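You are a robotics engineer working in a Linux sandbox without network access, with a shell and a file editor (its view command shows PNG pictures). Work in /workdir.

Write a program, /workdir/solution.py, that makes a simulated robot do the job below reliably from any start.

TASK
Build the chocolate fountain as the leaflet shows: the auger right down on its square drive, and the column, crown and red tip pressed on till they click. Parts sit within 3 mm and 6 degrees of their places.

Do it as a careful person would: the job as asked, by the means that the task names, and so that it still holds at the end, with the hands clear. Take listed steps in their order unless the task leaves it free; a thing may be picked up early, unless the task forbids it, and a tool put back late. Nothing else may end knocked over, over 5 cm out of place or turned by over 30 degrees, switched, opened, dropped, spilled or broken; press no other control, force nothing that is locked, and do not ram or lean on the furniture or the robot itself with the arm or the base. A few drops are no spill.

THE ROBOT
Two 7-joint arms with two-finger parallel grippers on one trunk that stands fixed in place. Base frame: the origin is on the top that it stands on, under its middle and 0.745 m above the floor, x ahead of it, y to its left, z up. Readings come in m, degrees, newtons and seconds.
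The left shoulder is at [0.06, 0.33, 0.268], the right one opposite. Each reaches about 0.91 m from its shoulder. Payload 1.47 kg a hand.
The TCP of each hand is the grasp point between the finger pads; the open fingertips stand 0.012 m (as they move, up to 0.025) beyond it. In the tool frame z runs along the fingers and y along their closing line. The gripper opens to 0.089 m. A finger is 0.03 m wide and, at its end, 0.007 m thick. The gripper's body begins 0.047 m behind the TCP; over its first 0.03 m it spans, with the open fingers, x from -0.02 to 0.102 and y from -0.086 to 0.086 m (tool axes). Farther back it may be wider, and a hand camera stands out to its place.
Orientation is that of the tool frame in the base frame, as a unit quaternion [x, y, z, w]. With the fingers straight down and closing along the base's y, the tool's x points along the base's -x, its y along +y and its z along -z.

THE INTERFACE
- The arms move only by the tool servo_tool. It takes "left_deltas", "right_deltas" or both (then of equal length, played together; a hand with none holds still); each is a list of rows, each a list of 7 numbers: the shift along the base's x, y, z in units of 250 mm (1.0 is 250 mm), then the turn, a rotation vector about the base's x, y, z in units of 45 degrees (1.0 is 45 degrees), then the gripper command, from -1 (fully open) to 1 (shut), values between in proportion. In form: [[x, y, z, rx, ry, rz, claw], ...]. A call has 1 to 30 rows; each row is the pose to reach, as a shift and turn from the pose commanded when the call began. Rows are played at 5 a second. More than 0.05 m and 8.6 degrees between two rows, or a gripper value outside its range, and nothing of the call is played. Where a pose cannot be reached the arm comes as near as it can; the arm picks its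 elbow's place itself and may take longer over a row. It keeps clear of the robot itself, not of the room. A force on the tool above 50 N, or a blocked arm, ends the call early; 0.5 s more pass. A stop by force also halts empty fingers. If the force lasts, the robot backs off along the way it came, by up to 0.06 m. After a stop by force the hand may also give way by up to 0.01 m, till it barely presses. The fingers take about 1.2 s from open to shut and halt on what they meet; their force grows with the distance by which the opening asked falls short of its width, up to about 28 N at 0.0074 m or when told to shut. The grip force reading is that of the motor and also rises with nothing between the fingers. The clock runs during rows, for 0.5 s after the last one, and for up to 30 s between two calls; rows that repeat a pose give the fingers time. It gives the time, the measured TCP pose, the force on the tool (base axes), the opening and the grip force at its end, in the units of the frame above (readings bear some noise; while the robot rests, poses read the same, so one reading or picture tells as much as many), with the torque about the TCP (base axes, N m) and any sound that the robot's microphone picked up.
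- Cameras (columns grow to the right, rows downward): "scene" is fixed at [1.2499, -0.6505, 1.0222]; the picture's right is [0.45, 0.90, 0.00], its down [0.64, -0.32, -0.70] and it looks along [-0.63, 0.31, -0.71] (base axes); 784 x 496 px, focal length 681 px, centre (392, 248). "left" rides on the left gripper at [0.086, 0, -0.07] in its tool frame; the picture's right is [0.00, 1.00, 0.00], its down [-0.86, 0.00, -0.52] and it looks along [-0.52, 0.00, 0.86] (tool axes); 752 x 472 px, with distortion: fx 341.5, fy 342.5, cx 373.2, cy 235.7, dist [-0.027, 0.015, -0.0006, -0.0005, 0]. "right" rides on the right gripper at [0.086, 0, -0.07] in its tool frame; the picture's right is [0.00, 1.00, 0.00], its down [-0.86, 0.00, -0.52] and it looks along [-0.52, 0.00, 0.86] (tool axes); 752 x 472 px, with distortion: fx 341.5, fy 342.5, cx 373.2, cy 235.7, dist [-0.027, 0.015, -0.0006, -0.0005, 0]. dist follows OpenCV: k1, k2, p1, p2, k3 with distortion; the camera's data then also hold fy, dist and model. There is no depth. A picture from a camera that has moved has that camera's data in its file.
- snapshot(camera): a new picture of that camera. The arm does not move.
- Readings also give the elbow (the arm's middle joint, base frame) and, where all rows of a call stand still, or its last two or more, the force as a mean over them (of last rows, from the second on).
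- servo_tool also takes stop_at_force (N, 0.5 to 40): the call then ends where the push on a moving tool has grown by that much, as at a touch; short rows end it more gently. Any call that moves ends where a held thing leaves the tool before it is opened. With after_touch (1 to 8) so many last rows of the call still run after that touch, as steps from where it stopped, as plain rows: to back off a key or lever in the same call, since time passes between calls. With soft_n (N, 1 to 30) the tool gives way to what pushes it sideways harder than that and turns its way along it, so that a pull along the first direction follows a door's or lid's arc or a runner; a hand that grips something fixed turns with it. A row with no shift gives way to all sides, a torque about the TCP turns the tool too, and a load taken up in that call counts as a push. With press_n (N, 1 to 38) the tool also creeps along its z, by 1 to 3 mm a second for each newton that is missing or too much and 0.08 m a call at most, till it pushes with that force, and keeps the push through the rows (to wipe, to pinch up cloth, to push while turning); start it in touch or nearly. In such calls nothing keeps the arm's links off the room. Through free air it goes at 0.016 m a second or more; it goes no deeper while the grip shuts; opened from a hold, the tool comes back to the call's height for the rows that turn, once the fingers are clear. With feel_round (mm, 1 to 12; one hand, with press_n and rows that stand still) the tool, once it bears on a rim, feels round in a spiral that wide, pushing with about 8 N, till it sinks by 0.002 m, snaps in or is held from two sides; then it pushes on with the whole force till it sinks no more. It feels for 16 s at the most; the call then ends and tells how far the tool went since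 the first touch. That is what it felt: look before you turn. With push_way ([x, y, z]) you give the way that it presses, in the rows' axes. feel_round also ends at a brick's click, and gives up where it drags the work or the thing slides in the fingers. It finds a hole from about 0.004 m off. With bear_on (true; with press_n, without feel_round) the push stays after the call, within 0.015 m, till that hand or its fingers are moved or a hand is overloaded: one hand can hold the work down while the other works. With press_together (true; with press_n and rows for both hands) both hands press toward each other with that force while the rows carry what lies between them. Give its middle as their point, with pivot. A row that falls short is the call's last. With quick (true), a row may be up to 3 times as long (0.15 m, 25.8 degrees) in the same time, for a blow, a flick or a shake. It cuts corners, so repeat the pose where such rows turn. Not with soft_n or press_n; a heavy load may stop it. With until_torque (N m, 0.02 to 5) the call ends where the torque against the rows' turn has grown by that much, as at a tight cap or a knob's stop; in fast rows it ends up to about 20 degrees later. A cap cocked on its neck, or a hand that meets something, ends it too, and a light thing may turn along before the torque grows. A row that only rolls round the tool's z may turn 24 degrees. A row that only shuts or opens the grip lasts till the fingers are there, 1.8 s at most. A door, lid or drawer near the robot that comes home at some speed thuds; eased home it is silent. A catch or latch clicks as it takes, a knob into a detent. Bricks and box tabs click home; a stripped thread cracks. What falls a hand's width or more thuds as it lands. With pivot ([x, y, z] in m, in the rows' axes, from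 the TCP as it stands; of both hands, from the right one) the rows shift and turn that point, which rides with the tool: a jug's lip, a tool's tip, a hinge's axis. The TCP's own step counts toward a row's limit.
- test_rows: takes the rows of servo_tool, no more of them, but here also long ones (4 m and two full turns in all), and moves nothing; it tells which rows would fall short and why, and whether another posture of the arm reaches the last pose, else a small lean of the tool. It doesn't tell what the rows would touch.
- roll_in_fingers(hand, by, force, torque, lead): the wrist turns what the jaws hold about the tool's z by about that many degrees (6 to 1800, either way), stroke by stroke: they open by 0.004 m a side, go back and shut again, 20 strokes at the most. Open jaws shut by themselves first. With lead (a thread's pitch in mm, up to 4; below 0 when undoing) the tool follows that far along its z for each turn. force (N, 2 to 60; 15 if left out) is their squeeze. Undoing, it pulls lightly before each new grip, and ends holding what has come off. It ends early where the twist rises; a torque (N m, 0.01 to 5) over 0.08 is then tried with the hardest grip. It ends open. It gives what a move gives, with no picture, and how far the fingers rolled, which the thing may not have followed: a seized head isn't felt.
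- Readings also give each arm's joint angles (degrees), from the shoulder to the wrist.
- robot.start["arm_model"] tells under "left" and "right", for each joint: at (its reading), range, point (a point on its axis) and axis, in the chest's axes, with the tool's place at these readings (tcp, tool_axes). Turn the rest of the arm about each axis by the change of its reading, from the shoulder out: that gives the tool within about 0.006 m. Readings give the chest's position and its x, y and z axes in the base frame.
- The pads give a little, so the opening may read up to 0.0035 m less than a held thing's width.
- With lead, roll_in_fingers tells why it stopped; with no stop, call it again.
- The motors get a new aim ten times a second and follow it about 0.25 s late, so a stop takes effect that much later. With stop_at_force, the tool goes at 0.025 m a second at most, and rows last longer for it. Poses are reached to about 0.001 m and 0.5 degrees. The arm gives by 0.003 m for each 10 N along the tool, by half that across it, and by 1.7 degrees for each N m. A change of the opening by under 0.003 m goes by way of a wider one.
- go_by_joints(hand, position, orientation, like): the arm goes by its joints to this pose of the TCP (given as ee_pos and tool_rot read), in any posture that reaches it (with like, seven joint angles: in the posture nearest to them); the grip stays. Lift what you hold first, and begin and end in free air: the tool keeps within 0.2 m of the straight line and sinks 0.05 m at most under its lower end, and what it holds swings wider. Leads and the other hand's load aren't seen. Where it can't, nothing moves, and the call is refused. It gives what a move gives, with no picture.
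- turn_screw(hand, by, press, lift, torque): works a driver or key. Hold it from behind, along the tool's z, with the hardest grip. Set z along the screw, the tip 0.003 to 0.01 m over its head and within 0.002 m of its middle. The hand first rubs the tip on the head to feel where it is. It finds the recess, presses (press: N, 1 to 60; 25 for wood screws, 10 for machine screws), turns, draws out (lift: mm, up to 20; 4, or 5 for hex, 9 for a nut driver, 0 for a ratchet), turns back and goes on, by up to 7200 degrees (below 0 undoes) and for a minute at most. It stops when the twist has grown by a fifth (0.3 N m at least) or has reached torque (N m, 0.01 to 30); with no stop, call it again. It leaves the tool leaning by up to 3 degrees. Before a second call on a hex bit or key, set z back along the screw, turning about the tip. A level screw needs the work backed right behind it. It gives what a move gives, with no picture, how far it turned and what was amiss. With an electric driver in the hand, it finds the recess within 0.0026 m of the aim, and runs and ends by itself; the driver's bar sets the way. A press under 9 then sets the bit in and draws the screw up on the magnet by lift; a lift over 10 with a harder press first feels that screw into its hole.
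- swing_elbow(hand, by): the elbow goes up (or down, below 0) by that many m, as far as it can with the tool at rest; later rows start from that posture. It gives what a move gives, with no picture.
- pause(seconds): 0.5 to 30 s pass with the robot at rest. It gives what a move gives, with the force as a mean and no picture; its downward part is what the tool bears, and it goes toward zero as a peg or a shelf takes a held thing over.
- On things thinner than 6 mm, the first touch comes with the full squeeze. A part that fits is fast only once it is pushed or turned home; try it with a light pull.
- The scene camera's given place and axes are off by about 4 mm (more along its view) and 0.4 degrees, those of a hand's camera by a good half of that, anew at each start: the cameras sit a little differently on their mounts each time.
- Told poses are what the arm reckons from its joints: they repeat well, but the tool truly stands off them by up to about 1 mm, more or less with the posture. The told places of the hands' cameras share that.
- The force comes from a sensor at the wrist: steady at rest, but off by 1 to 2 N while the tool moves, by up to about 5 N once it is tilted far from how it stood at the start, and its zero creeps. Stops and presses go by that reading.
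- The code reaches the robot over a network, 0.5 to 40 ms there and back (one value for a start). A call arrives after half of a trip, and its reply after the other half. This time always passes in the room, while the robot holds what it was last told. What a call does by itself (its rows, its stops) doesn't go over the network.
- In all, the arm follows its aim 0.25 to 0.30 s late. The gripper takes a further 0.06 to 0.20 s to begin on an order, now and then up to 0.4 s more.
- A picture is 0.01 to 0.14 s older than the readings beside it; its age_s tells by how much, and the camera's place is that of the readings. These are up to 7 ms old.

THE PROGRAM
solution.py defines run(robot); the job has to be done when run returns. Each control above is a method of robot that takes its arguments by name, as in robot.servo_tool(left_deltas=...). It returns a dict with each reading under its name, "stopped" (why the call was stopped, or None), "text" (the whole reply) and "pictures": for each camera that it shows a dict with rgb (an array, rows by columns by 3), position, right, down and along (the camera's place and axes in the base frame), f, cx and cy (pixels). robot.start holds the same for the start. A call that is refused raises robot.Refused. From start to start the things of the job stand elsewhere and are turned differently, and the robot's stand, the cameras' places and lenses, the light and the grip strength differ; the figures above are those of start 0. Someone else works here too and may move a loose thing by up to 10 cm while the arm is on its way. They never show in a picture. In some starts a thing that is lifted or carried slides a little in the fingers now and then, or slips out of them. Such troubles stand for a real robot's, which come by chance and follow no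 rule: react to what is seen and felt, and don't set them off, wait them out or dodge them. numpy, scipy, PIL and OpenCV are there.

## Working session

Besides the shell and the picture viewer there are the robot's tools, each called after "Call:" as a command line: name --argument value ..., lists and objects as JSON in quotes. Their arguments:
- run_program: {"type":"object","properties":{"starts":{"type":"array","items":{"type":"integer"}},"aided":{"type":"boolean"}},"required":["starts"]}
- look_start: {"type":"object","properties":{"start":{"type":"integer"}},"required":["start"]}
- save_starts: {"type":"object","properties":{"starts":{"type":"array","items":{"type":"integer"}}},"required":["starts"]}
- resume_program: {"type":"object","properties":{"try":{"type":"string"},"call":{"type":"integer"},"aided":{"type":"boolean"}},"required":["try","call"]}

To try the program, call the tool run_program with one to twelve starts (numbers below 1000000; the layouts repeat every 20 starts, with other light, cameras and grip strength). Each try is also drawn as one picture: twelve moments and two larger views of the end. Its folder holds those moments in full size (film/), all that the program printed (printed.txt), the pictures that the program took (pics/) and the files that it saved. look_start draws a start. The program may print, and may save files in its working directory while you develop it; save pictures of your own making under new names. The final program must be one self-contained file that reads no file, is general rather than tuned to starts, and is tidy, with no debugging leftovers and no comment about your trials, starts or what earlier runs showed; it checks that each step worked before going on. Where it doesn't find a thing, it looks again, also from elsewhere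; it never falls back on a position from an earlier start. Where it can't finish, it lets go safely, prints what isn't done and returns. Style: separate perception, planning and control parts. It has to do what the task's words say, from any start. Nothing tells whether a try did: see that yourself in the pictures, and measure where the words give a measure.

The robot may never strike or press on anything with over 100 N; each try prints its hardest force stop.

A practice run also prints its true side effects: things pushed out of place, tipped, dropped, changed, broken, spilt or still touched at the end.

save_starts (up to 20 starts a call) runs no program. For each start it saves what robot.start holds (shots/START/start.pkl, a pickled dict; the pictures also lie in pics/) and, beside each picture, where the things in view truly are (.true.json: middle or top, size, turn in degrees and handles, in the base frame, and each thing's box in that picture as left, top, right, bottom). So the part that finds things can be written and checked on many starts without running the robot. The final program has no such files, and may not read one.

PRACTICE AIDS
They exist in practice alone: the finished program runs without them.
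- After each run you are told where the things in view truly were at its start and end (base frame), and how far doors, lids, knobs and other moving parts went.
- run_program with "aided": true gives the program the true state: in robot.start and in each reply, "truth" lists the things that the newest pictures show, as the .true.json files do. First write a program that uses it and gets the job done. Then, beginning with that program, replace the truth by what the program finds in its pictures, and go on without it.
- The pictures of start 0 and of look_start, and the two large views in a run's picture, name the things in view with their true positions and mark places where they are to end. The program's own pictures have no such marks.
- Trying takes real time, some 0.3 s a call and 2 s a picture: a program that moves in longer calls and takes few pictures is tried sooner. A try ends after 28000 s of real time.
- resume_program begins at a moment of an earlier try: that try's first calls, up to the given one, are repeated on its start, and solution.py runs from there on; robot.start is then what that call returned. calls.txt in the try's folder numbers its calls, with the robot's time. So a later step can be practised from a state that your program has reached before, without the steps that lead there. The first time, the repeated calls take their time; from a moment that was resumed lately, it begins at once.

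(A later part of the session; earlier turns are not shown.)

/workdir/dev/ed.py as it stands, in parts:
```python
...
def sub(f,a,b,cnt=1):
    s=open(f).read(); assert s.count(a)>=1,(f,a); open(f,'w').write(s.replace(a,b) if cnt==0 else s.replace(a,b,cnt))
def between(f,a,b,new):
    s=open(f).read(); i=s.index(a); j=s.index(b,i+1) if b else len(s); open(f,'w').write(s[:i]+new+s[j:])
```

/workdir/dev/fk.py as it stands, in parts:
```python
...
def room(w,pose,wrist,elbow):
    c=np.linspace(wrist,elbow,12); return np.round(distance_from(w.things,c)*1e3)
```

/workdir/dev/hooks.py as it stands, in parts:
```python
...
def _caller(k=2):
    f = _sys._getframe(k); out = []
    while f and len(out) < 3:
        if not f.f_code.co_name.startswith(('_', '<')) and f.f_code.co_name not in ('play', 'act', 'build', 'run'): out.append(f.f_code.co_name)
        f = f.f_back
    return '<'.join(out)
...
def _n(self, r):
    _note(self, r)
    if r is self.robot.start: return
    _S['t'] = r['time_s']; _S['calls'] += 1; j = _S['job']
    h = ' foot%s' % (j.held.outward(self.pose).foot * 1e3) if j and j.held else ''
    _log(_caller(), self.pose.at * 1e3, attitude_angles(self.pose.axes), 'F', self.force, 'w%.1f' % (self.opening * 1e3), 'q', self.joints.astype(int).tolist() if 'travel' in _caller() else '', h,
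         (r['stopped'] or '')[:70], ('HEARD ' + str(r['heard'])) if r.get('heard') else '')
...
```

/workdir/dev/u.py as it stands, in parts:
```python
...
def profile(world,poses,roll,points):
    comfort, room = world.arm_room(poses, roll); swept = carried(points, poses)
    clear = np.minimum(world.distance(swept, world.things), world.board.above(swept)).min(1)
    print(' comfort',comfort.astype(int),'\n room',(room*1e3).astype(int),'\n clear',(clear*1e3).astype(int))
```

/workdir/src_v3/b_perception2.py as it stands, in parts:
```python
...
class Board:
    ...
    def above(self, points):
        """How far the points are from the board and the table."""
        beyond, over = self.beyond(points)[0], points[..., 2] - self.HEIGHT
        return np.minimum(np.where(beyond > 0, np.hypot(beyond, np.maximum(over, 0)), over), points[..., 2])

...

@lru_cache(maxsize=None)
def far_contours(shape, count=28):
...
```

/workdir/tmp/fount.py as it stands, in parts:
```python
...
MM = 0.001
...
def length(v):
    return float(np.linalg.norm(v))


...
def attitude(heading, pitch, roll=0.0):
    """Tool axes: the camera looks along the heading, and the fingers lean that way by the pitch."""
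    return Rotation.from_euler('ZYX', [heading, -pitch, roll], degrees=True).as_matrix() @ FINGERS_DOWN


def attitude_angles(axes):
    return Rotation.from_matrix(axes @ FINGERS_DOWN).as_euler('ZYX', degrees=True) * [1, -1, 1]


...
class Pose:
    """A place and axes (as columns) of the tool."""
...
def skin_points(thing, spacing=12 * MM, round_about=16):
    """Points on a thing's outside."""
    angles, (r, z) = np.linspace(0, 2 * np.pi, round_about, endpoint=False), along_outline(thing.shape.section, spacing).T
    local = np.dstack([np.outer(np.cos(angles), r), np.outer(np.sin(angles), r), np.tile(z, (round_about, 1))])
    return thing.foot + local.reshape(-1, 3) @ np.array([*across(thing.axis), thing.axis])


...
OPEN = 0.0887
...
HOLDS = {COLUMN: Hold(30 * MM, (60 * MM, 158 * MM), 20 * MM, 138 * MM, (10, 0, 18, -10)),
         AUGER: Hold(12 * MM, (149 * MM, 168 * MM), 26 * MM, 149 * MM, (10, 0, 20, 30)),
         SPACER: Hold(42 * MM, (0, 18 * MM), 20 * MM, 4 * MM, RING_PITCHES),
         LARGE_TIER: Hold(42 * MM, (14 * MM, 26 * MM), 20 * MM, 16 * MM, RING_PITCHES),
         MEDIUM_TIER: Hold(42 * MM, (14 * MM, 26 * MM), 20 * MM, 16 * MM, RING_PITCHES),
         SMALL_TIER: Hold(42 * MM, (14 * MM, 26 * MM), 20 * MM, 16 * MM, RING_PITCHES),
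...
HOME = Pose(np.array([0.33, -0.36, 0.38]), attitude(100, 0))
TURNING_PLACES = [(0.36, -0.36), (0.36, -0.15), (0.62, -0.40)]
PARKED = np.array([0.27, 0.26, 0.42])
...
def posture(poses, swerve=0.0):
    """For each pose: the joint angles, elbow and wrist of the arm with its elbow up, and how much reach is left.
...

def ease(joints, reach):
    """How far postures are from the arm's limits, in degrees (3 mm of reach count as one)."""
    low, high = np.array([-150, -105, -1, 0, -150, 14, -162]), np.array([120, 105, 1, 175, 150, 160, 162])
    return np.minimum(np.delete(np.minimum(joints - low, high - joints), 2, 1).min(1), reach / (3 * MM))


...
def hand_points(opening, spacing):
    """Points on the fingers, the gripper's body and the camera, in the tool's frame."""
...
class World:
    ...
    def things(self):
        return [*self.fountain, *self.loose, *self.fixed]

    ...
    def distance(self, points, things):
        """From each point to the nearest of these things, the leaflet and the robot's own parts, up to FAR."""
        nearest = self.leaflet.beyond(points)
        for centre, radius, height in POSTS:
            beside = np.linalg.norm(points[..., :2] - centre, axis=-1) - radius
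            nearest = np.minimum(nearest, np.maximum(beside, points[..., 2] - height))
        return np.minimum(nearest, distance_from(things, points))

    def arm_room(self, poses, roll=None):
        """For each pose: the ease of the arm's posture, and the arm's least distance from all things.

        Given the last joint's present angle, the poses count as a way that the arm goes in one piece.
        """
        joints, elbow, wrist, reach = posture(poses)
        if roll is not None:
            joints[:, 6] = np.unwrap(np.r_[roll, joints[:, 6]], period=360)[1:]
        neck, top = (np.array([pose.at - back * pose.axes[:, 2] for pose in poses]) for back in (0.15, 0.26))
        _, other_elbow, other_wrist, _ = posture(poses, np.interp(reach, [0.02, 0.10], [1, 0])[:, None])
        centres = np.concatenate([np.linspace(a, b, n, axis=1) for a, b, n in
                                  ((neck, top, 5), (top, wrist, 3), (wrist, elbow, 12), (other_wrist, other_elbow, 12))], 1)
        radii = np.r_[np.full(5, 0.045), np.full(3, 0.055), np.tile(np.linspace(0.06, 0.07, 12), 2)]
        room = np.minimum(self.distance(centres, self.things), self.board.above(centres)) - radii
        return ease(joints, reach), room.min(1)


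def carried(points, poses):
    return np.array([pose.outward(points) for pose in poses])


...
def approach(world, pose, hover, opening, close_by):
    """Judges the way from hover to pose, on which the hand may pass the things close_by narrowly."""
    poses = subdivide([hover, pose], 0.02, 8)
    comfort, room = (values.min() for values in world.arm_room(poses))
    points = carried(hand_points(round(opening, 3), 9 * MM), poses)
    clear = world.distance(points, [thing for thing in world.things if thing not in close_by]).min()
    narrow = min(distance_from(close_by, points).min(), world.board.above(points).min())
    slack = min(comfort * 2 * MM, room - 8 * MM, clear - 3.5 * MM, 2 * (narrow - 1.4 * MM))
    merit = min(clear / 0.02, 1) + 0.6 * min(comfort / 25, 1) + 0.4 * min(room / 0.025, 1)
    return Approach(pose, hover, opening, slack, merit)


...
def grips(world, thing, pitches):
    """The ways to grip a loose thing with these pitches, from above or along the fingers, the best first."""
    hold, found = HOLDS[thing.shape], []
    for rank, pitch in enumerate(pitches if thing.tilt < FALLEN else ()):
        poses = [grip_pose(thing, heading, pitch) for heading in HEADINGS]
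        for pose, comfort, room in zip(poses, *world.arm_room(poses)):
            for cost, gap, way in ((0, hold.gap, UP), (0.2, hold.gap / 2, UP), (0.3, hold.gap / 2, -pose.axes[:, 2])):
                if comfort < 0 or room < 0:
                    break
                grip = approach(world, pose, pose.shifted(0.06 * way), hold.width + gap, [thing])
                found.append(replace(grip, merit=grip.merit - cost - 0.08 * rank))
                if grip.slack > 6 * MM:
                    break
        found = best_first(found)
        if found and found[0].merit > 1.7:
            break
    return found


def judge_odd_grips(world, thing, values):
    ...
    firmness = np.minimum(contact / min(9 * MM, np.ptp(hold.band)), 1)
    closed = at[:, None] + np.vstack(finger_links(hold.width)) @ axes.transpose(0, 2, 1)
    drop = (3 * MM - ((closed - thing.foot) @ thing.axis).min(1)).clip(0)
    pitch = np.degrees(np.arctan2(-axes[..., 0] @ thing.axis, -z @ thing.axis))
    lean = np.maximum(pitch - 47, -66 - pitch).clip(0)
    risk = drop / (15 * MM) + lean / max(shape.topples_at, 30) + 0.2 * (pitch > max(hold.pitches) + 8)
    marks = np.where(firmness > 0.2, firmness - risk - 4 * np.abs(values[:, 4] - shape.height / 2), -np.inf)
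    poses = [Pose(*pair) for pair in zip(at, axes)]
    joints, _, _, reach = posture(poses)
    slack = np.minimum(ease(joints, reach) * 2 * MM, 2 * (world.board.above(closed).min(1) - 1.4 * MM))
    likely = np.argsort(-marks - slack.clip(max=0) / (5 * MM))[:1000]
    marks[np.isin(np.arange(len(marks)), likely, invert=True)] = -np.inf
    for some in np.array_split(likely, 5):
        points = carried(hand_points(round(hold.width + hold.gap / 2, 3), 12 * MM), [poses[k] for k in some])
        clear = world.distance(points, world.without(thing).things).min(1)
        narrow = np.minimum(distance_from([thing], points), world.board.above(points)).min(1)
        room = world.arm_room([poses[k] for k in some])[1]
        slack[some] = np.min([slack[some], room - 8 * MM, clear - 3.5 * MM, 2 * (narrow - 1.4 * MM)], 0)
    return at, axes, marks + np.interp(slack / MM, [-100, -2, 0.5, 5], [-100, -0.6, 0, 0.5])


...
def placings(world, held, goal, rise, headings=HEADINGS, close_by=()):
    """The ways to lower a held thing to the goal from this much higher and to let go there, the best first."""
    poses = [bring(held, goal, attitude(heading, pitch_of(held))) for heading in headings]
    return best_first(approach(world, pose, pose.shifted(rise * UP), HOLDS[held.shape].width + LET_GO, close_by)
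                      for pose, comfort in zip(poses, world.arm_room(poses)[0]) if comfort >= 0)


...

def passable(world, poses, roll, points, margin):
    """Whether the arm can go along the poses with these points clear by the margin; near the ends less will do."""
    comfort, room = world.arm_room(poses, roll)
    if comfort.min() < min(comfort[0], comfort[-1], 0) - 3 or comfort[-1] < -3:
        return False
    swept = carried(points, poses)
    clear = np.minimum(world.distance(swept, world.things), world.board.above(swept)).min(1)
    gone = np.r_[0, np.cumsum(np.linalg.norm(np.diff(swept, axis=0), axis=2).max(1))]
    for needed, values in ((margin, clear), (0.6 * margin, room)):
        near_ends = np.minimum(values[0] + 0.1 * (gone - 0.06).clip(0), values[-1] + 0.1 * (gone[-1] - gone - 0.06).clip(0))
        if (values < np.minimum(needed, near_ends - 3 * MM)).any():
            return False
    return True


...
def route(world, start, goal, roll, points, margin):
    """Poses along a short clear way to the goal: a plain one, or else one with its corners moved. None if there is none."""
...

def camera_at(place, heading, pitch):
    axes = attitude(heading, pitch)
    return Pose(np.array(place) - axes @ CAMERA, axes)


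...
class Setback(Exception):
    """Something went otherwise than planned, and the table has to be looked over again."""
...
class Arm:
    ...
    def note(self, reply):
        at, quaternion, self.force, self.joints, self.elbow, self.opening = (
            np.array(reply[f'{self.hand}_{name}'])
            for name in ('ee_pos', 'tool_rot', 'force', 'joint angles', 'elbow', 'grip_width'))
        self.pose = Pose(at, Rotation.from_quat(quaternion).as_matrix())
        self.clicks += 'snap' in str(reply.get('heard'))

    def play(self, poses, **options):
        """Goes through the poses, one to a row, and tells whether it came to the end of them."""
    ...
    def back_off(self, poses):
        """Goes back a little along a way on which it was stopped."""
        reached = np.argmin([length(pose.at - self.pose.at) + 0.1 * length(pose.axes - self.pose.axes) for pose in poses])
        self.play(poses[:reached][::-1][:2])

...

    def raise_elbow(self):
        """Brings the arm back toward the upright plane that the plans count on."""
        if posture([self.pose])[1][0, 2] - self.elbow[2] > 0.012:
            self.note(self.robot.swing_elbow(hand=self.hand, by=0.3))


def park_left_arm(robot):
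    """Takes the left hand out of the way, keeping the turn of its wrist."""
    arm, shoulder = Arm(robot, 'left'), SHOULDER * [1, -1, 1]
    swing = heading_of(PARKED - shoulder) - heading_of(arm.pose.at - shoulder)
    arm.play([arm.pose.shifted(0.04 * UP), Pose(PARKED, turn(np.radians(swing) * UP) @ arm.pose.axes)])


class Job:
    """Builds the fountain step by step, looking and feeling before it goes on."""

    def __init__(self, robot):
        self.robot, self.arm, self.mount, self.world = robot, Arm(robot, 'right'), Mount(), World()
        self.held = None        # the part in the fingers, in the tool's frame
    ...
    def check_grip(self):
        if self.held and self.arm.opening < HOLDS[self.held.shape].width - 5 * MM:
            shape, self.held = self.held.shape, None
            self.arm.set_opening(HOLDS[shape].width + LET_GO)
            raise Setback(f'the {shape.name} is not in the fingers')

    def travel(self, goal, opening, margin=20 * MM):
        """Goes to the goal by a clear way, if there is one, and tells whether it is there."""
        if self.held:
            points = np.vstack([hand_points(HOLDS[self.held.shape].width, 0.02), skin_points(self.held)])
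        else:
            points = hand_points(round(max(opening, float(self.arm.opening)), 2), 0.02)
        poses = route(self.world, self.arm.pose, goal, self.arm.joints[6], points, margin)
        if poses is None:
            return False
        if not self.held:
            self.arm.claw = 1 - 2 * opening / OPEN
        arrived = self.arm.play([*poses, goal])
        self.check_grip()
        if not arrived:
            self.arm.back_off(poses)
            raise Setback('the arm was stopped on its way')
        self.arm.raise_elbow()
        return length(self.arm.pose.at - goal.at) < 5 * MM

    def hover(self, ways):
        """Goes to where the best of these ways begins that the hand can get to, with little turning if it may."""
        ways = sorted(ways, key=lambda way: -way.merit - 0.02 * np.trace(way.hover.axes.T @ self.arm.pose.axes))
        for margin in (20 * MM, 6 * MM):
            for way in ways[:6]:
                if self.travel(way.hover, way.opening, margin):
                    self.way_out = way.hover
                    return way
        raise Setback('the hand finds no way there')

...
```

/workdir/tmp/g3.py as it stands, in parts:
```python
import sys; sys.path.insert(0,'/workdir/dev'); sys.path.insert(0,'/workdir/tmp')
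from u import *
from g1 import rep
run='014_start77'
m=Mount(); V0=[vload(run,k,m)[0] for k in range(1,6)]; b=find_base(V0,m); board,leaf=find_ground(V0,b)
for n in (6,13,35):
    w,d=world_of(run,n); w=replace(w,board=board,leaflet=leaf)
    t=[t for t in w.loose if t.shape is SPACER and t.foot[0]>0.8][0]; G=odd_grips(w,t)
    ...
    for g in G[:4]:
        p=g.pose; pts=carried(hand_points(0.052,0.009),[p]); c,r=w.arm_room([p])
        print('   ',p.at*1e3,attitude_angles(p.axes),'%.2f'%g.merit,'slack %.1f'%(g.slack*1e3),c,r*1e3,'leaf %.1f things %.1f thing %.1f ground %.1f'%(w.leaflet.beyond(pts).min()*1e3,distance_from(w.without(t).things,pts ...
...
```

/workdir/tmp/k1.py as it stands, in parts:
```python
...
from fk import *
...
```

```bash
cd /workdir && cat > tmp/e2.py <<'E'
import sys; sys.path.insert(0,'/workdir/dev')
from ed import *
between(C,'def ease(joints','@lru_cache','''def leeways(poses, roll=None):
    """For each pose: how far the arm is from each of its limits, in degrees (3 mm of reach count as one).

    Given the last joint's present angle, the poses count as a way that the arm goes in one piece.
    """
    low, high = np.array([-150, -105, -175, 0, -150, 15, -162]), np.array([120, 105, 175, 175, 150, 160, 162])
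    joints, _, _, reach = posture(poses)
    if roll is not None:
        joints[:, 6] = np.unwrap(np.r_[roll, joints[:, 6]], period=360)[1:]
    return np.c_[np.minimum(joints - low, high - joints), reach / (3 * MM)]


''')
between(C,'    def arm_room(self','        neck, top =','''    def arm_room(self, poses):
        """For each pose: the arm's least distance from all things."""
        _, elbow, wrist, reach = posture(poses)
''')
sub(C,'''        room = np.minimum(self.distance(centres, self.things), self.board.above(centres)) - radii
        return ease(joints, reach), room.min(1)
''','''        return (np.minimum(self.distance(centres, self.things), self.board.above(centres)) - radii).min(1)
''')
sub(C,"    comfort, room = (values.min() for values in world.arm_room(poses))\n","    comfort, room = leeways(poses).min(), world.arm_room(poses).min()\n")
sub(C,"in zip(poses, *world.arm_room(poses)):","in zip(poses, leeways(poses).min(1), world.arm_room(poses)):")
sub(C,'''    joints, _, _, reach = posture(poses)
    slack = np.minimum(ease(joints, reach) * 2 * MM,''','''    slack = np.minimum(leeways(poses).min(1) * 2 * MM,''')
sub(C,"world.arm_room([poses[k] for k in some])[1]","world.arm_room([poses[k] for k in some])")
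sub(C,"zip(poses, world.arm_room(poses)[0]) if","zip(poses, leeways(poses).min(1)) if")
between(C,'def passable(','    swept = carried(points, poses)','''def passable(world, poses, roll, points, margin):
    """Whether the arm can go along the poses with these points clear by the margin; near the ends less will do.

    The wrist has to stay well bent on the way, since a nearly straight one may flip over.
    """
    leeway = leeways(poses, roll)
    needed = np.min([leeway[0], leeway[-1], [0, 0, 0, 0, 0, 14, 0, 0]], 0) - 3
    if (leeway < needed).any() or leeway[-1].min() < -3:
        return False
''')
sub(C,"(0.6 * margin, room)):","(0.6 * margin, world.arm_room(poses))):")
sub(C,'def camera_at(','''def legs(world, poses):
    """A way, cut into short legs where the stretched arm passes something narrowly."""
    tight = np.flatnonzero((world.arm_room(poses) < 0.045) & (posture(poses)[3] < 0.08))
    cuts = sorted({0, *(tight // 3 * 3), len(poses)})
    return [poses[a:b] for a, b in zip(cuts, cuts[1:])]


def camera_at(''')
sub(C,"TURNING_PLACES =","HIGH_UP = np.array([0.46, -0.36, 0.46])\nTURNING_PLACES =")
between(D,'    def raise_elbow(','def park_left_arm','''    def raise_elbow(self):
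        """Brings the arm back toward the upright plane that the plans count on."""
        if posture([self.pose])[1][0, 2] - self.elbow[2] > 0.012:
            self.note(self.robot.swing_elbow(hand=self.hand, by=0.3))

    @property
    def flipped(self):
        return self.joints[5] < 0

    def unflip(self):
        """Goes by its joints to the posture that the plans count on. The hand swings wide."""
        pose = Pose(HIGH_UP, attitude(180, 0))
        with suppress(self.robot.Refused):
            self.note(self.robot.go_by_joints(hand=self.hand, position=pose.at.tolist(), like=posture([pose])[0][0].tolist(),
                                              orientation=Rotation.from_matrix(pose.axes).as_quat().tolist()))


''')
between(D,'    def travel(','    def hover(','''    def follow(self, goal, opening, margin):
        """Goes to the goal by a clear way, if there is one, and tells whether it is there."""
        if self.held:
            points = np.vstack([hand_points(HOLDS[self.held.shape].width, 0.02), skin_points(self.held)])
        else:
            points = hand_points(round(max(opening, float(self.arm.opening)), 2), 0.02)
        poses = route(self.world, self.arm.pose, goal, None if self.arm.flipped else self.arm.joints[6], points, margin)
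        if poses is None:
            return False
        if not self.held:
            self.arm.claw = 1 - 2 * opening / OPEN
        for leg in legs(self.world, [*poses, goal]):
            arrived = self.arm.play(leg)
            self.check_grip()
            if not arrived:
                self.arm.back_off(poses)
                raise Setback('the arm was stopped on its way')
            self.arm.raise_elbow()
        return length(self.arm.pose.at - goal.at) < 5 * MM and length(self.arm.pose.axes - goal.axes) < 0.08

    def travel(self, goal, opening, margin=20 * MM):
        """The same, but a wrist that has flipped over is first put right, high above the table."""
        if self.arm.flipped:
            self.follow(Pose(HIGH_UP, attitude(attitude_angles(self.arm.pose.axes)[0], 0)), opening, margin)
            if self.arm.pose.at[2] > HIGH_UP[2] - 0.03:
                self.arm.unflip()
                self.check_grip()
        return self.follow(goal, opening, margin)

''')
sub('/workdir/dev/u.py',"    comfort, room = world.arm_room(poses, roll); swept","    comfort, room = leeways(poses,roll).min(1),world.arm_room(poses); swept")
sub('/workdir/dev/hooks.py',"if 'travel' in _caller() else","if 'travel' in _caller() or 'follow' in _caller() else")
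E
python tmp/e2.py && grep -n "arm_room\|ease(" src/*.py && cat build.sh && ./build.sh && sed -i 's/c,r=w.arm_room(\[p\])/c,r=leeways([p]).min(),w.arm_room([p])/' tmp/g3.py && OMP_NUM_THREADS=1 python tmp/k1.py | tail -50 | head -26; cat src/b_perception2.py | sed -n 225,518p
```

```text
src/c_planning.py:149:    def arm_room(self, poses):
src/c_planning.py:190:    comfort, room = leeways(poses).min(), world.arm_room(poses).min()
src/c_planning.py:219:        for pose, comfort, room in zip(poses, leeways(poses).min(1), world.arm_room(poses)):
src/c_planning.py:262:        room = world.arm_room([poses[k] for k in some])
src/c_planning.py:425:    for needed, values in ((margin, clear), (0.6 * margin, world.arm_room(poses))):
src/c_planning.py:463:    tight = np.flatnonzero((world.arm_room(poses) < 0.045) & (posture(poses)[3] < 0.08))
#!/bin/bash
cd /workdir; cat src/*.py > solution.py
if [ "$1" != final ]; then cat dev/hooks.py >> solution.py; fi
python3 -m py_compile solution.py && (python3 -m pyflakes solution.py 2>/dev/null | head); wc -l solution.py
2059 solution.py
 [ 36.  21.   0. 115. -71.  47. -61.]
 [ 35.  24.   0. 115. -74.  46. -57.]
 [ 35.  28.   0. 114. -77.  45. -53.]]
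[[ 0.81 -0.17  0.1 ]
 [ 0.81 -0.17  0.14]
 [ 0.81 -0.17  0.14]
 [ 0.79 -0.17  0.14]
 [ 0.76 -0.17  0.14]
 [ 0.74 -0.17  0.14]
 [ 0.72 -0.17  0.14]
 [ 0.7  -0.17  0.14]
 [ 0.67 -0.16  0.14]
 [ 0.65 -0.16  0.14]
 [ 0.63 -0.16  0.14]
 [ 0.61 -0.16  0.14]
 [ 0.58 -0.16  0.14]
 [ 0.56 -0.16  0.14]
 [ 0.54 -0.16  0.14]
 [ 0.52 -0.16  0.14]
 [ 0.49 -0.16  0.14]
 [ 0.47 -0.16  0.14]
 [ 0.45 -0.15  0.14]
 [ 0.43 -0.15  0.14]
 [ 0.4  -0.15  0.14]
 [ 0.38 -0.15  0.14]
 [ 0.36 -0.15  0.14]
    if thing.shape is AUGER:
        return Belief(thing, (spread / 2, spread / 2, 0.7 * MM), 2)
    flat = thing.tilt < 4
    return Belief(thing, (spread, spread, (0.7 if flat else 2) * MM), 1 if flat else 5)


def settled(thing):
    """The thing set exactly upright on the board or the table, if it is nearly so."""
    level_under = Board.HEIGHT * (thing.foot[2] > Board.HEIGHT / 2)
    if thing.shape is AUGER or thing.tilt > 4 or abs(thing.foot[2] - level_under) > 4 * MM:
        return thing
    return replace(thing, foot=np.r_[thing.middle[:2], level_under], axis=UP)


def calibrate(things, views, mount):
    """Fits the things and the camera's mount together; the known heights of flat things fix the distances."""
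    things = [settled(thing) for thing in things]
    beliefs = [Belief(thing, (5 * MM, 5 * MM, 0.2 * MM), 0.2) if thing.tilt == 0 else resting_belief(thing)
               for thing in things]
    return [settled(thing) for thing in fit(beliefs, views, reaches=(3, 2, 1.5), mount=mount)]


def centred(held):
    """A part (in the tool's frame) as the closing fingers leave it: midway between them and square to them."""
    at_pads, axis = held.point(-held.foot @ held.axis) * [1, 0, 1], unit(held.axis * [1, 0, 1])
    return replace(held, foot=at_pads + (held.foot @ held.axis) * axis, axis=axis)


def find_near_in_hand(held, view, others):
    """Where a part sits between the fingers (in the tool's frame), given where it sat before.

    It counts as slid between the pads, or turned about the line through them, only if it shows clearly better so.
    """
    was, line, grip_height = held.outward(view.tool), view.tool.axes[:, 1], 10 * MM - held.foot @ held.axis
    pads, whole = was.point(grip_height), max(contour(was, view, others).weights.sum(), 20)
    sight = unit(pads - view.at)
    axes = np.array([sight, line, np.cross(sight, line)]).T
    shifts = np.mgrid[-4:4.1:1.33, -1.8:1.9:0.6, -5:5.1:0.5].reshape(3, -1).T * MM @ axes.T

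    def unlikelihood(shift, angle):
        return 0.006 * (np.linalg.norm(shift, axis=-1) / MM + angle)

    def mark(seen):
        moved = unlikelihood(seen.point(grip_height) - pads, angle_between(seen.axis, was.axis))
        return closeness(seen, view, others) / whole - moved

    offers = []
    for angle in np.arange(-15, 15.1, 1.5):
        turned = was.turned(turn(np.radians(angle) * line), pads)
        points, _, normals, weights = contour(turned, view, others)
        some = slice(None, None, len(points) // 100 + 1)
        marks = (view.agreement(view.project(points[some] + shifts[:, None]), normals[some], 1.0) - CHANCE) @ weights[some]
        marks = marks * some.step / whole - unlikelihood(shifts, abs(angle))
        offers.append((marks.max() + (angle == 0), turned.shifted(shifts[marks.argmax()])))
    starts = [thing for _, thing in sorted(offers, key=lambda offer: -offer[0])[:6]]
    slid = max((fit([Belief(start, (1 * MM,) * 3, 0.7)], [view], others, (2.5, 1.5, 1.5))[0] for start in starts), key=mark)
    as_it_was = Belief(was, (1 * MM, 1 * MM, 0.35 * MM), 0.4, np.array([np.cross(was.axis, line), line, was.axis]).T)
    same = max((fit([as_it_was], [view], others, (2.5, 1.5, 1.5), [start])[0] for start in (was, starts[0])), key=mark)
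    return (slid if mark(slid) > mark(same) + 0.03 else same).inward(view.tool)


def find_in_hand(held, view, others):
    """Where a part sits between the fingers. If it shows poorly where it was, it is sought further round about."""
    seen = find_near_in_hand(held, view, others)
    if seen.support > held.shape.proof + 0.08:
        return seen
    pads = held.point(10 * MM - held.foot @ held.axis)
    starts = [held.shifted(9 * MM * np.array(way)) for way in ((1, 0, 0), (-1, 0, 0), (0, 0, 1), (0, 0, -1))]
    starts += [held.turned(turn([0, np.radians(angle), 0]), pads) for angle in (-25, 25)]
    further = max((find_near_in_hand(start, view, others) for start in starts), key=lambda thing: thing.support)
    return further if further.support > seen.support + 0.12 else seen


def find_fountain(parts, view, others):
    """How far the fountain's top shows away from where it was thought to be, and how well it shows.

    Lower parts count only as far as the upper ones show too little.
    """
    rigid = sorted((part for part in parts if part.shape is not AUGER), key=lambda part: -part.point(part.shape.height)[2])
    shown = [contour(part, view, [*(other for other in parts if other is not part), *others]).weights.sum() for part in rigid]
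    used = [part for part, before in zip(rigid, np.cumsum([0, *shown])) if before < 45]
    if sum(shown) < 10:
        return np.zeros(3), 1.0
    lead, spread = used[np.argmax(shown[:len(used)])], np.array([3, 3, 0.7]) * MM
    rough = locate(Belief(lead, spread, 0.1), [view], [*others, *(part for part in parts if part is not lead)])
    beliefs = [Belief(part, spread * np.sqrt(len(used)), 0.1) for part in used]
    fine = fit(beliefs, [view], [*others, *(part for part in parts if part not in used)], reaches=(2, 1.5, 1.5),
               start=[part.shifted(rough.middle - lead.middle) for part in used], as_one=True)
    return fine[0].middle - used[0].middle, rough.support


def candidates(shape, views, board, others, region, count):
    """Fits of the shape at the likeliest free places where it may rest within the region."""
    places = ground_grid(*region, 3 * MM).reshape(-1, 3)
    for other in others:
        if other.foot[2] < 0.05:
            gap = shape.foot_radius + other.shape.foot_radius - 5 * MM
            places = places[np.linalg.norm((places - other.middle)[:, :2], axis=1) > gap]
    feet, axes = board.resting(shape, places)
    marks = scan(shape, feet, axes, views, [other for other in others if other.shape.height > 0.04])
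    found = []
    for k in peaks(marks, feet, 8 * MM, count):
        found += fit([resting_belief(Thing(shape, feet[k], axes[k]))], views, others, reaches=(3, 2, 1.5))
    return found


def find_things(shapes, views, board, others, region=WORKSPACE):
    """Finds as many of these shapes as show. The surest claim their places first; the rest are sought anew."""
    found, missing = [], list(shapes)
    for _ in range(3):
        known = [*others, *found]
        offers = [thing for shape in dict.fromkeys(missing)
                  for thing in candidates(shape, views, board, known, region, 3 + 3 * missing.count(shape))]
        for thing in sorted(offers, key=lambda offer: -offer.support):
            around = [*others, *found]
            if thing.shape not in missing or thing.support < 0.25 or any(overlap(thing, other) for other in found):
                continue
            thing = max(thing, locate(resting_belief(thing, 4 * MM), views, around), key=lambda fitted: fitted.support)
            if thing.tilt < FALLEN and convincing(thing, views, around) and not any(overlap(thing, t) for t in found):
                found.append(thing)
                missing.remove(thing.shape)
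        if not missing or len(known) == len(others) + len(found):
            break
    return found


@lru_cache(maxsize=None)
def far_contours(shape, count=28):
    """For eyes 4 degrees apart, from below to above: as many points of the shape's contour, and their tangents."""
    thing, contours = Thing(shape, -UP * shape.height / 2), []
    for elevation in np.radians(np.linspace(-89.9, 89.9, 46)):
        eye = 0.4 * np.array([np.cos(elevation), 0, np.sin(elevation)])
        points, tangents = outline(shape, eye[0], eye[2] + shape.height / 2, 2 * MM)
        seen = np.flatnonzero(~hidden_by(thing, points + thing.foot, eye))
        points, tangents = points[seen] + thing.foot, tangents[seen]
        flat = np.cross(points, unit(eye))
        weights = np.cumsum(1 / np.exp(-cdist(flat, flat, 'sqeuclidean') / (3 * MM) ** 2).sum(1))
        some = np.searchsorted(weights, (np.arange(count) + 0.5) / count * weights[-1])
        contours.append(np.vstack([points[some], points[some] + 0.5 * MM * tangents[some]]))
    return np.float32(contours)


def free_depths(view, world):
    """For each pixel, how far the view is free of known things; 0 on their edges, the leaflet and the fingers."""
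    depths = np.full(view.fingers.shape, 9, np.float32)
    for thing in world.things:
        points = skin_points(thing, 1.5 * MM, int(4000 * thing.shape.radius))
        np.minimum.at(depths, view.index(view.project(points)), np.float32((points - view.at) @ view.axes[:, 2]))
    depths = cv2.morphologyEx(depths, cv2.MORPH_OPEN, np.ones((3, 3))) + 6 * MM
    for thing in world.things:
        for pixel in contour(thing, view, [other for other in world.things if other is not thing]).pixels:
            cv2.circle(depths, tuple(np.int32(pixel + 0.5).tolist()), 2, 0, -1)
    face = world.leaflet.face()
    face = view.project(face[(face - view.at) @ view.axes[:, 2] > 0.02])
    leaflet = np.zeros(depths.shape, np.uint8)
    if len(face):
        cv2.fillConvexPoly(leaflet, cv2.convexHull(np.int32(face)), 1)
    depths[view.fingers | (leaflet > 0) & (depths > 9)] = 0
    depths[:4] = depths[-4:] = depths[:, :4] = depths[:, -4:] = 0
    return depths


def rough_marks(shape, middles, axes, views, depths, blur):
    """For each of many middles and axes: how well the shape's contour there lies on edges that nothing else explains."""
    marks, weights = np.zeros(len(middles)), np.full(len(middles), 0.8)
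    for view, free in zip(views, depths):
        centres = view.project(middles)
        shown = np.flatnonzero(((centres > -30) & (centres < view.size + 30)).all(1))
        for some in np.array_split(shown, len(shown) // 2000 + 1):
            toward, axis = unit(view.at - middles[some]), axes[some]
            sine = (toward * axis).sum(1).clip(-1, 1)
            second = unit(np.cross(axis, toward))
            frames = np.float32(np.stack([np.cross(second, axis), second, axis], 1) @ view.axes)
            local = far_contours(shape)[np.int32(np.degrees(np.arcsin(sine)) / 4 + 23)] @ frames
            local += np.float32((middles[some] - view.at) @ view.axes)[:, None]
            pixels, further = np.split(local[..., :2] / local[..., 2:] * np.float32(view.focal) + np.float32(view.centre), 2, 1)
            seen = local[:, :pixels.shape[1], 2] < free[view.index(pixels)]
            normals = unit(further - pixels)[..., ::-1] * np.float32([1, -1])
            marks[some] += (view.agreement(pixels, normals, blur) * seen).mean(1)
            weights[some] += seen.mean(1)
    return marks / weights


def resting_heights(shape, middles, axes, world, on_things):
    """How high the shape's middle is when it is let down on the ground, or also on the things that stand there."""
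    low, cell = WORKSPACE[0] - 0.1, 4 * MM
    ground = Board.HEIGHT * (world.board.beyond(ground_grid(low, WORKSPACE[1] + 0.1, cell))[0] < 0).T

    def cells(points):
        return tuple(np.moveaxis(np.int32((points[..., :2] - low) / cell + 0.5).clip(0, np.array(ground.shape) - 1), -1, 0))

    heights = np.array([ground, ground])
    for thing in world.things:
        skin = skin_points(thing, 3 * MM, int(2500 * thing.shape.radius))
        np.maximum.at(heights[1], cells(skin), skin[:, 2] * (thing.foot[2] < 0.03))
    skin, found = skin_points(Thing(shape, -UP * shape.height / 2), 0.04, 8), []
    for some in np.array_split(np.arange(len(middles)), len(middles) // 2000 + 1):
        points = middles[some, None] + skin @ np.stack([*across(axes[some]), axes[some]], 1)
        found.append((heights[(np.int32(on_things[some, None]), *cells(points))] - points[..., 2]).max(1))
    return np.concatenate(found)


def throws(shape, world, random, count=300000):
    """Random middles and axes with which a dropped shape may lie: in the open, at a thing, or up the fountain."""
    in_open, up_high = np.arange(count) < 0.4 * count, np.arange(count) > 0.92 * count
    places = np.array([thing.middle * [1, 1, 0] for thing in world.things])
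    reach = np.array([(thing.shape.radius + np.hypot(shape.radius, shape.height / 2)) * (thing.foot[2] < 0.03)
                      for thing in world.things])
    near = random.choice(len(places), count, p=reach ** 3 / (reach ** 3).sum()) * ~up_high
    out = np.where(up_high, 0.03 * random.random(count) ** 2, reach[near] * np.sqrt(random.random(count)))
    middles = places[near] + level(random.uniform(0, 360, count)) * out[:, None]
    middles[in_open, :2] = random.uniform(*WORKSPACE, (in_open.sum(), 2))
    tilts = np.pi * np.where(in_open | (random.random(count) < 0.4), random.choice([0, 0.5, 0.5, 0.5, 1], count),
                             random.random(count) ** 2)
    axes = level(random.uniform(0, 360, count)) * np.sin(tilts)[:, None] + UP * np.cos(tilts)[:, None]
    middles[:, 2] = resting_heights(shape, middles, axes, world, random.random(count) < 0.7)
    middles[up_high, 2] = random.uniform(0.06, 0.25, up_high.sum()) + shape.height / 2
    free = (distance_from(world.things, middles) > 4 * MM) & (world.leaflet.beyond(middles) > 0)
    return middles[free], axes[free]


def at_rest(thing, world, doubt):
    """Whether the thing touches the ground or another thing, and sinks into neither."""
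    skin = skin_points(thing, 4 * MM, 24)
    to_things = distance_from(world.things, skin)
    return abs(min(world.board.above(skin).min(), to_things.min())) < doubt and (to_things < 1.5 * MM).mean() < 0.5


def find_fallen(shape, views, world):
    """Seeks a shape that may lie anywhere and anyhow: the best of many random tries climb to where they fit."""
    random, depths = np.random.default_rng(len(views)), [free_depths(view, world) for view in views]
    middles, axes = throws(shape, world, random)
    marks, brood = rough_marks(shape, middles, axes, views, depths, 2.5), 14
    for keep, step, blur in ((3000, 4, 2.5), (1500, 3, 2.5), (800, 2.5, 1.5), (500, 2, 1.5), (400, 1.5, 1.5), (300, 1, 1.0)):
        best = np.argsort(-marks)[:keep]
        draws = random.normal(size=(2, keep, brood, 3)) * np.linspace(0, step * MM, brood)[:, None]
        middles = (middles[best, None] + draws[0]).reshape(-1, 3)
        axes = unit(axes[best, None] + draws[1] / max(shape.radius, shape.height / 2)).reshape(-1, 3)
        marks = rough_marks(shape, middles, axes, views, depths, blur)
        best = marks.reshape(keep, -1).argmax(1) + brood * np.arange(keep)
        middles, axes, marks = middles[best], axes[best], marks[best]
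    starts = [Thing(shape, middles[k] - axes[k] * shape.height / 2, axes[k])
              for k in peaks(marks, middles + axes * 0.01, 5 * MM, 40)]
    found = [fit([Belief(way_up, (5 * MM,) * 3, 10)], views, world.things, reaches=(4, 3, 2, 1.5))[0]
             for start in [start for start in starts if at_rest(start, world, 9 * MM)][:6]
             for way_up in (start, start.upturned())]
    found = [thing for thing in found if at_rest(thing, world, 5 * MM) and convincing(thing, views, world.things)]
    return max(found, key=lambda thing: thing.support, default=None)


def is_sure(thing):
    return thing.support > (AUGER.proof if thing.shape is AUGER else 0.53)


def still_missing(shapes, things):
    shapes = list(shapes)
    for thing in things:
        if thing.shape in shapes:
            shapes.remove(thing.shape)
    return shapes


def find_on_fountain(seated, views, others, proof):
    """Whether the part shows at its seat, or just above it."""
    seen = locate(Belief(seated, (1 * MM, 1 * MM, 3 * MM), 0.5), views, others)
    return seen.support > proof and apart(seen, seated) < 4 * MM and -4 * MM < seen.foot[2] - seated.foot[2] < 11 * MM


def find_standing(shapes, views, world):
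    """Finds as many of these shapes as stand the right way up, the auger in its cup."""
    found = find_things([shape for shape in shapes if shape is not AUGER], views, world.board, world.things)
    around = [*world.things, *found]
    augers = [auger_in(cup, views, [thing for thing in around if thing is not cup])
              for cup in around if cup.shape is CUP and AUGER in shapes]
    return found + [auger for auger in augers if auger.support > AUGER.proof]


def take_stock(parts, views, world):
    """Seeks these parts and the holders. Gives what lies about, and whether the next part is on the fountain already."""
    standing = find_standing(parts + still_missing([CUP, PEG], world.fixed), views, world)
    found = [thing for thing in standing if is_sure(thing) or thing.shape not in parts]
    missing, seated = still_missing(parts, found), world.seated(STEPS[world.done])
    in_place = seated.shape in missing and find_on_fountain(seated, views, world.things, 0.3 if seated.shape is AUGER else 0.45)
    if in_place:
        missing.remove(seated.shape)
        world = replace(world, done=world.done + 1)
    for shape in sorted(missing, key=lambda shape: -shape.radius * shape.height):
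        doubtful = [thing for thing in standing if thing.shape is shape and not any(overlap(thing, other) for other in found)]
        fallen = find_fallen(shape, views, replace(world, loose=tuple(found)))
        if fallen and all(fallen.support > thing.support + 0.04 for thing in doubtful):
            found.append(fallen)
        else:
            found += doubtful[:1]
    return found, in_place
```

```bash
cd /workdir && cat dev/drops.py && sed -n 1,135p src/b_perception2.py && sed -n 168,224p src/b_perception2.py
```

```text
import sys; sys.path.insert(0,'/workdir/dev')
from u import *
def load(run,first=None,count=10):
    n=nviews(run); first=first or n-9; VD=[vload(run,k) for k in range(first,first+count)]; T={}
    for v,d in VD:
        for t in d['truth']:
            if t['name'] in NAMES: T[(t['name'],round(t['centre'][0],2),round(t['centre'][1],2),round(t['centre'][2],2))]=t
    w,d=world_of(run,first); m=Mount(); V0=[vload(run,k,m)[0] for k in range(1,6)]; b=find_base(V0,m); board,leaf=find_ground(V0,b)
    return [v for v,d in VD],replace(w,board=board,leaflet=leaf,loose=()),list(T.values())
if __name__=='__main__':
    fount.PP['all']=1
    for run in sys.argv[1:]:
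        V,w,T=load(run); V=V[:5]
        want=[s.shape for s in STEPS[w.done:] if s.shape is not AUGER]
        up=[t for t in find_things(want,V,w.board,w.things) if t.support>0.55]; print(run,'done',w.done)
        def err(t):
            x=min([x for x in T if NAMES[x['name']] is t.shape] or [dict(centre=[9,9,9],tilt=-1)],key=lambda x:length(t.middle-x['centre'])); return '%s@%s t%.0f s%.2f e%.1f tt%d'%(t.shape.name,np.round(t.middle*1e3),t.tilt,t.support,length(t.middle-x['centre'])*1e3,x['tilt'])
        for t in up: print('  up',err(t)); want.remove(t.shape)
        if w.done<2: want.append(AUGER)
        for s in want:
            t0=time.time(); W=replace(w,loose=tuple(up)); O=W.things; F=find_fallen(s,V,W); F.sort(key=lambda t:-t.support)
            print('  FALLEN',s.name,'%.0fs'%(time.time()-t0),[(np.round(np.array(x['centre'])*1e3).tolist(),x['tilt']) for x in T if NAMES[x['name']] is s])
            for t in F[:3]: print('       ',err(t),at_rest(t,W,5*MM),convincing(t,V,O))

def locate(belief, views, others=(), tries=3):
    """The best fit within the belief's spread: tries many places roughly, then fits the likeliest."""
    thing, count = belief.thing, 2500
    draws = np.random.default_rng(0).normal(size=(count, 5)) * np.linspace(0, 1.6, count)[:, None]
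    shifts = (draws[:, :3] * belief.spread) @ belief.axes.T
    turns = turn(np.radians(belief.tilt) * draws[:, 3:] @ across(thing.axis))
    marks, weight = np.zeros(count), 6
    for view in views:
        points, _, normals, weights = contour(thing, view, others)
        some = slice(None, None, len(points) // 90 + 1)
        moved = (points[some] - thing.middle) @ turns.transpose(0, 2, 1) + (thing.middle + shifts)[:, None]
        marks += view.agreement(view.project(moved), normals[some], 1.5) @ weights[some]
        weight += weights[some].sum()
    marks = marks / weight - 0.005 * (draws ** 2).sum(1)
    pixel = min(length(view.at - thing.middle) / view.focal[0] for view in views)
    found = []
    for k in peaks(marks, shifts, 3 * pixel, tries):
        axis = turns[k] @ thing.axis
        start = Thing(thing.shape, thing.middle + shifts[k] - axis * thing.shape.height / 2, axis)
        found += fit([belief], views, others, reaches=(4, 3, 2, 1.5), start=[start])
    return max(found, key=lambda other: other.support)


def peaks(marks, places, apart, count):
    """The indices of the best marks whose places lie apart."""
    marks, best = marks.copy(), []
    while len(best) < count and np.isfinite(marks).any():
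        best.append(int(marks.argmax()))
        marks[np.linalg.norm(places - places[best[-1]], axis=1) < apart] = -np.inf
    return best


def colour_of(thing, views, others=()):
    """The median colour of the thing's visible faces."""
    section, axes = thing.shape.section, np.array([*across(thing.axis), thing.axis])
    angles = np.linspace(0, 2 * np.pi, 12, endpoint=False)
    points = thing.foot + np.array([(r * np.cos(a), r * np.sin(a), z) for a in angles
                                    for r, z in (section[1:] + section[:-1]) / 2]) @ axes
    colours = [np.zeros((0, 3))]
    for view in views:
        pixels = view.project(points)
        seen = view.shows(points, pixels)
        for other in (thing, *others):
            seen &= ~hidden_by(other, points, view.at)
        colours.append(view.rgb[view.index(pixels[seen])])
    colours = np.vstack(colours)
    return np.median(colours, 0) if len(colours) else np.ones(3)


def ground_grid(low, high, step):
    x, y = np.meshgrid(np.arange(low[0], high[0], step), np.arange(low[1], high[1], step))
    return np.dstack([x, y, 0 * x])


WORKSPACE = np.array([[0.08, -0.45], [1.0, 0.07]])
CELL = 2 * MM
FALLEN = 34


class Board:
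    """The blue board on the table."""
    HEIGHT = 10 * MM

    def __init__(self, centre, heading, size):
        self.centre, self.half = np.r_[centre, 0.0], np.array(size) / 2
        self.axes = np.array([level(heading), level(heading + 90)])

    def beyond(self, points):
        """How far the points lie outside of the board's outline (below 0 within it), and which way is out."""
        local = (points - self.centre) @ self.axes.T
        over = np.abs(local) - self.half
        out = np.where(over.max(-1, keepdims=True) > 0, np.maximum(over, 0), over >= over.max(-1, keepdims=True))
        distance = np.linalg.norm(np.maximum(over, 0), axis=-1) + np.minimum(over.max(-1), 0)
        return distance, unit(out * np.sign(local)) @ self.axes

    def above(self, points):
        """How far the points are from the board and the table."""
        beyond, over = self.beyond(points)[0], points[..., 2] - self.HEIGHT
        return np.minimum(np.where(beyond > 0, np.hypot(beyond, np.maximum(over, 0)), over), points[..., 2])

    def resting(self, shape, places):
        """The feet and axes with which the shape may rest at these places: flat, or leaning on the edge."""
        (beyond, out), radius, doubt = self.beyond(places), shape.foot_radius, 4 * MM
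        feet = np.vstack([places[beyond < doubt] + UP * self.HEIGHT, places[beyond > radius - doubt]])
        axes = np.tile(UP, (len(feet), 1))
        if radius > 0.4 * shape.height + self.HEIGHT:
            leans = (beyond > -doubt) & (beyond < radius + doubt)
            sine = self.HEIGHT / (radius + 1.05 * beyond[leans, None].clip(0, radius))
            feet = np.vstack([feet, places[leans] + UP * radius * sine])
            axes = np.vstack([axes, out[leans] * sine + UP * np.sqrt(1 - sine ** 2)])
        return feet, axes


def scan(shape, feet, axes, views, others=(), blur=1.5):
    """For each foot and axis: how well the shape's top circles there lie on edges in the pictures."""
    angles = np.linspace(0, 2 * np.pi, 18, endpoint=False)[:, None]
    marks, weights = np.zeros(len(feet)), np.full(len(feet), 0.5)
    alive = np.arange(len(feet))
    for done, (r, z) in enumerate(shape.top[::-1]):
        first, second = across(axes[alive])
        centres = feet[alive] + z * axes[alive]
        points = np.float32(centres[:, None] + r * (first[:, None] * np.cos(angles) + second[:, None] * np.sin(angles)))
        for view in views:
            pixels = view.project(points)
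            seen = view.shows(points, pixels)
            for other in others:
                seen &= ~hidden_by(other, centres, view.at)[:, None]
            normals = unit(np.roll(pixels, 1, 1) - np.roll(pixels, -1, 1))[..., ::-1] * [1, -1]
            marks[alive] += (view.agreement(pixels, normals, blur) * seen).mean(1)
            weights[alive] += seen.mean(1)
        alive = np.argsort(-marks / weights)[:max(len(feet) // 10, 500)] if not done else alive
    return np.where(np.isin(np.arange(len(feet)), alive), marks / weights, -1.0)


def warmth_map(places, views, base):
    """How red against blue the ground looks at these places in each view; nan where it doesn't show."""
    layers = []
    for view in views:
        points = places.reshape(-1, 3)
        pixels = view.project(points)
        red, _, blue = view.rgb[view.index(pixels)].T
        seen = view.shows(points, pixels) & ~hidden_by(base, points, view.at)
        layers.append(np.where(seen, (red - blue) / (red + blue + 10), np.nan).reshape(places.shape[:2]))
    return np.array(layers)


def find_base(views, mount):
    """Finds the bowl, and sets the camera's mount right by it."""
    feet = ground_grid(*WORKSPACE, 6 * MM).reshape(-1, 3) + UP * Board.HEIGHT
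    marks = scan(BASE, feet, np.tile(UP, (len(feet), 1)), views, blur=2.5)
    belief = Belief(Thing(BASE, feet[marks.argmax()]), (20 * MM, 20 * MM, 0.3 * MM), 0.1)
    return fit([belief], views, reaches=(9, 7, 5, 3, 2, 1.5), mount=mount)[0]




def find_leaflet(places, covered, board):
    """The edge of the leaflet's width behind the board where the wood ends."""
    behind = (board.beyond(places)[0] > 0) & (places[..., 1] > board.centre[1])
    cover = np.float32(np.where(behind, binary_fill_holes(covered & behind) - 0.5, 0))
    offsets, best = ground_grid((-0.28, -0.12), (0.28, 0.12), CELL), []
    for heading in np.arange(-20, 20.1, 0.5):
        along, back = offsets @ level(heading), offsets @ level(heading + 90)
        near = (np.abs(along) < Leaflet.WIDTH / 2 + 0.06) & (back > -0.016) & (back < 0.03)
        pattern = near * np.where((np.abs(along) < Leaflet.WIDTH / 2) & (back > 0), 1, -1)
        match = cv2.filter2D(cover, -1, np.float32(pattern), borderType=cv2.BORDER_CONSTANT)
        best.append((match.max(), heading, match.argmax()))
    _, heading, cell = max(best)
    return Leaflet(places.reshape(-1, 3)[cell, :2], heading)


def find_ground(views, base):
    """Finds the board and the leaflet by how the ground's colour lies between the board's blue and the wood."""
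    places = ground_grid((0.0, -0.55), (1.15, 0.2), CELL)
    warmth = np.sort(warmth_map(places + UP * Board.HEIGHT, views, base), 0)
    on_board = np.take_along_axis(warmth, np.maximum(np.isfinite(warmth).sum(0) - 1, 0)[None] // 2, 0)[0]
    on_table = np.fmax.reduce(warmth_map(places + UP * 4 * MM, views, base))
    from_base = np.linalg.norm(places[..., :2] - base.foot[:2], axis=2)
    blue, wood = np.nanpercentile(on_board[from_base < 0.16], 35), np.nanpercentile(on_board[from_base < 0.45], 85)
    board = find_board(places, on_board < blue + 0.2 * (wood - blue), base)
    return board, find_leaflet(places, on_table < blue + 0.6 * (wood - blue), board)


def apart(a, b):
    """The level distance between two things' middles."""
    return length((a.middle - b.middle)[:2])


def overlap(a, b):
    return apart(a, b) < a.shape.foot_radius + b.shape.foot_radius - 5 * MM


REDNESS = {'steel': (0, 1.35), 'white': (0, 1.35), 'brown': (1.12, 9), 'copper': (1.4, 9), 'red': (2.2, 99)}


def auger_in(cup, views, others):
    return locate(Belief(Thing(AUGER, cup.foot), (1.5 * MM, 1.5 * MM, 1 * MM), 2), views, [*others, cup])


def convincing(thing, views, others=()):
    """Whether the edges and the colour are those of such a thing."""
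    if thing.support < thing.shape.proof:
        return False
    if thing.shape is CUP:
        return auger_in(thing, views, others).support > AUGER.proof
    red, green, _ = colour_of(thing, views, others)
    low, high = REDNESS[thing.shape.colour]
    return low < red / max(green, 1) < high


def resting_belief(thing, spread=10 * MM):
```

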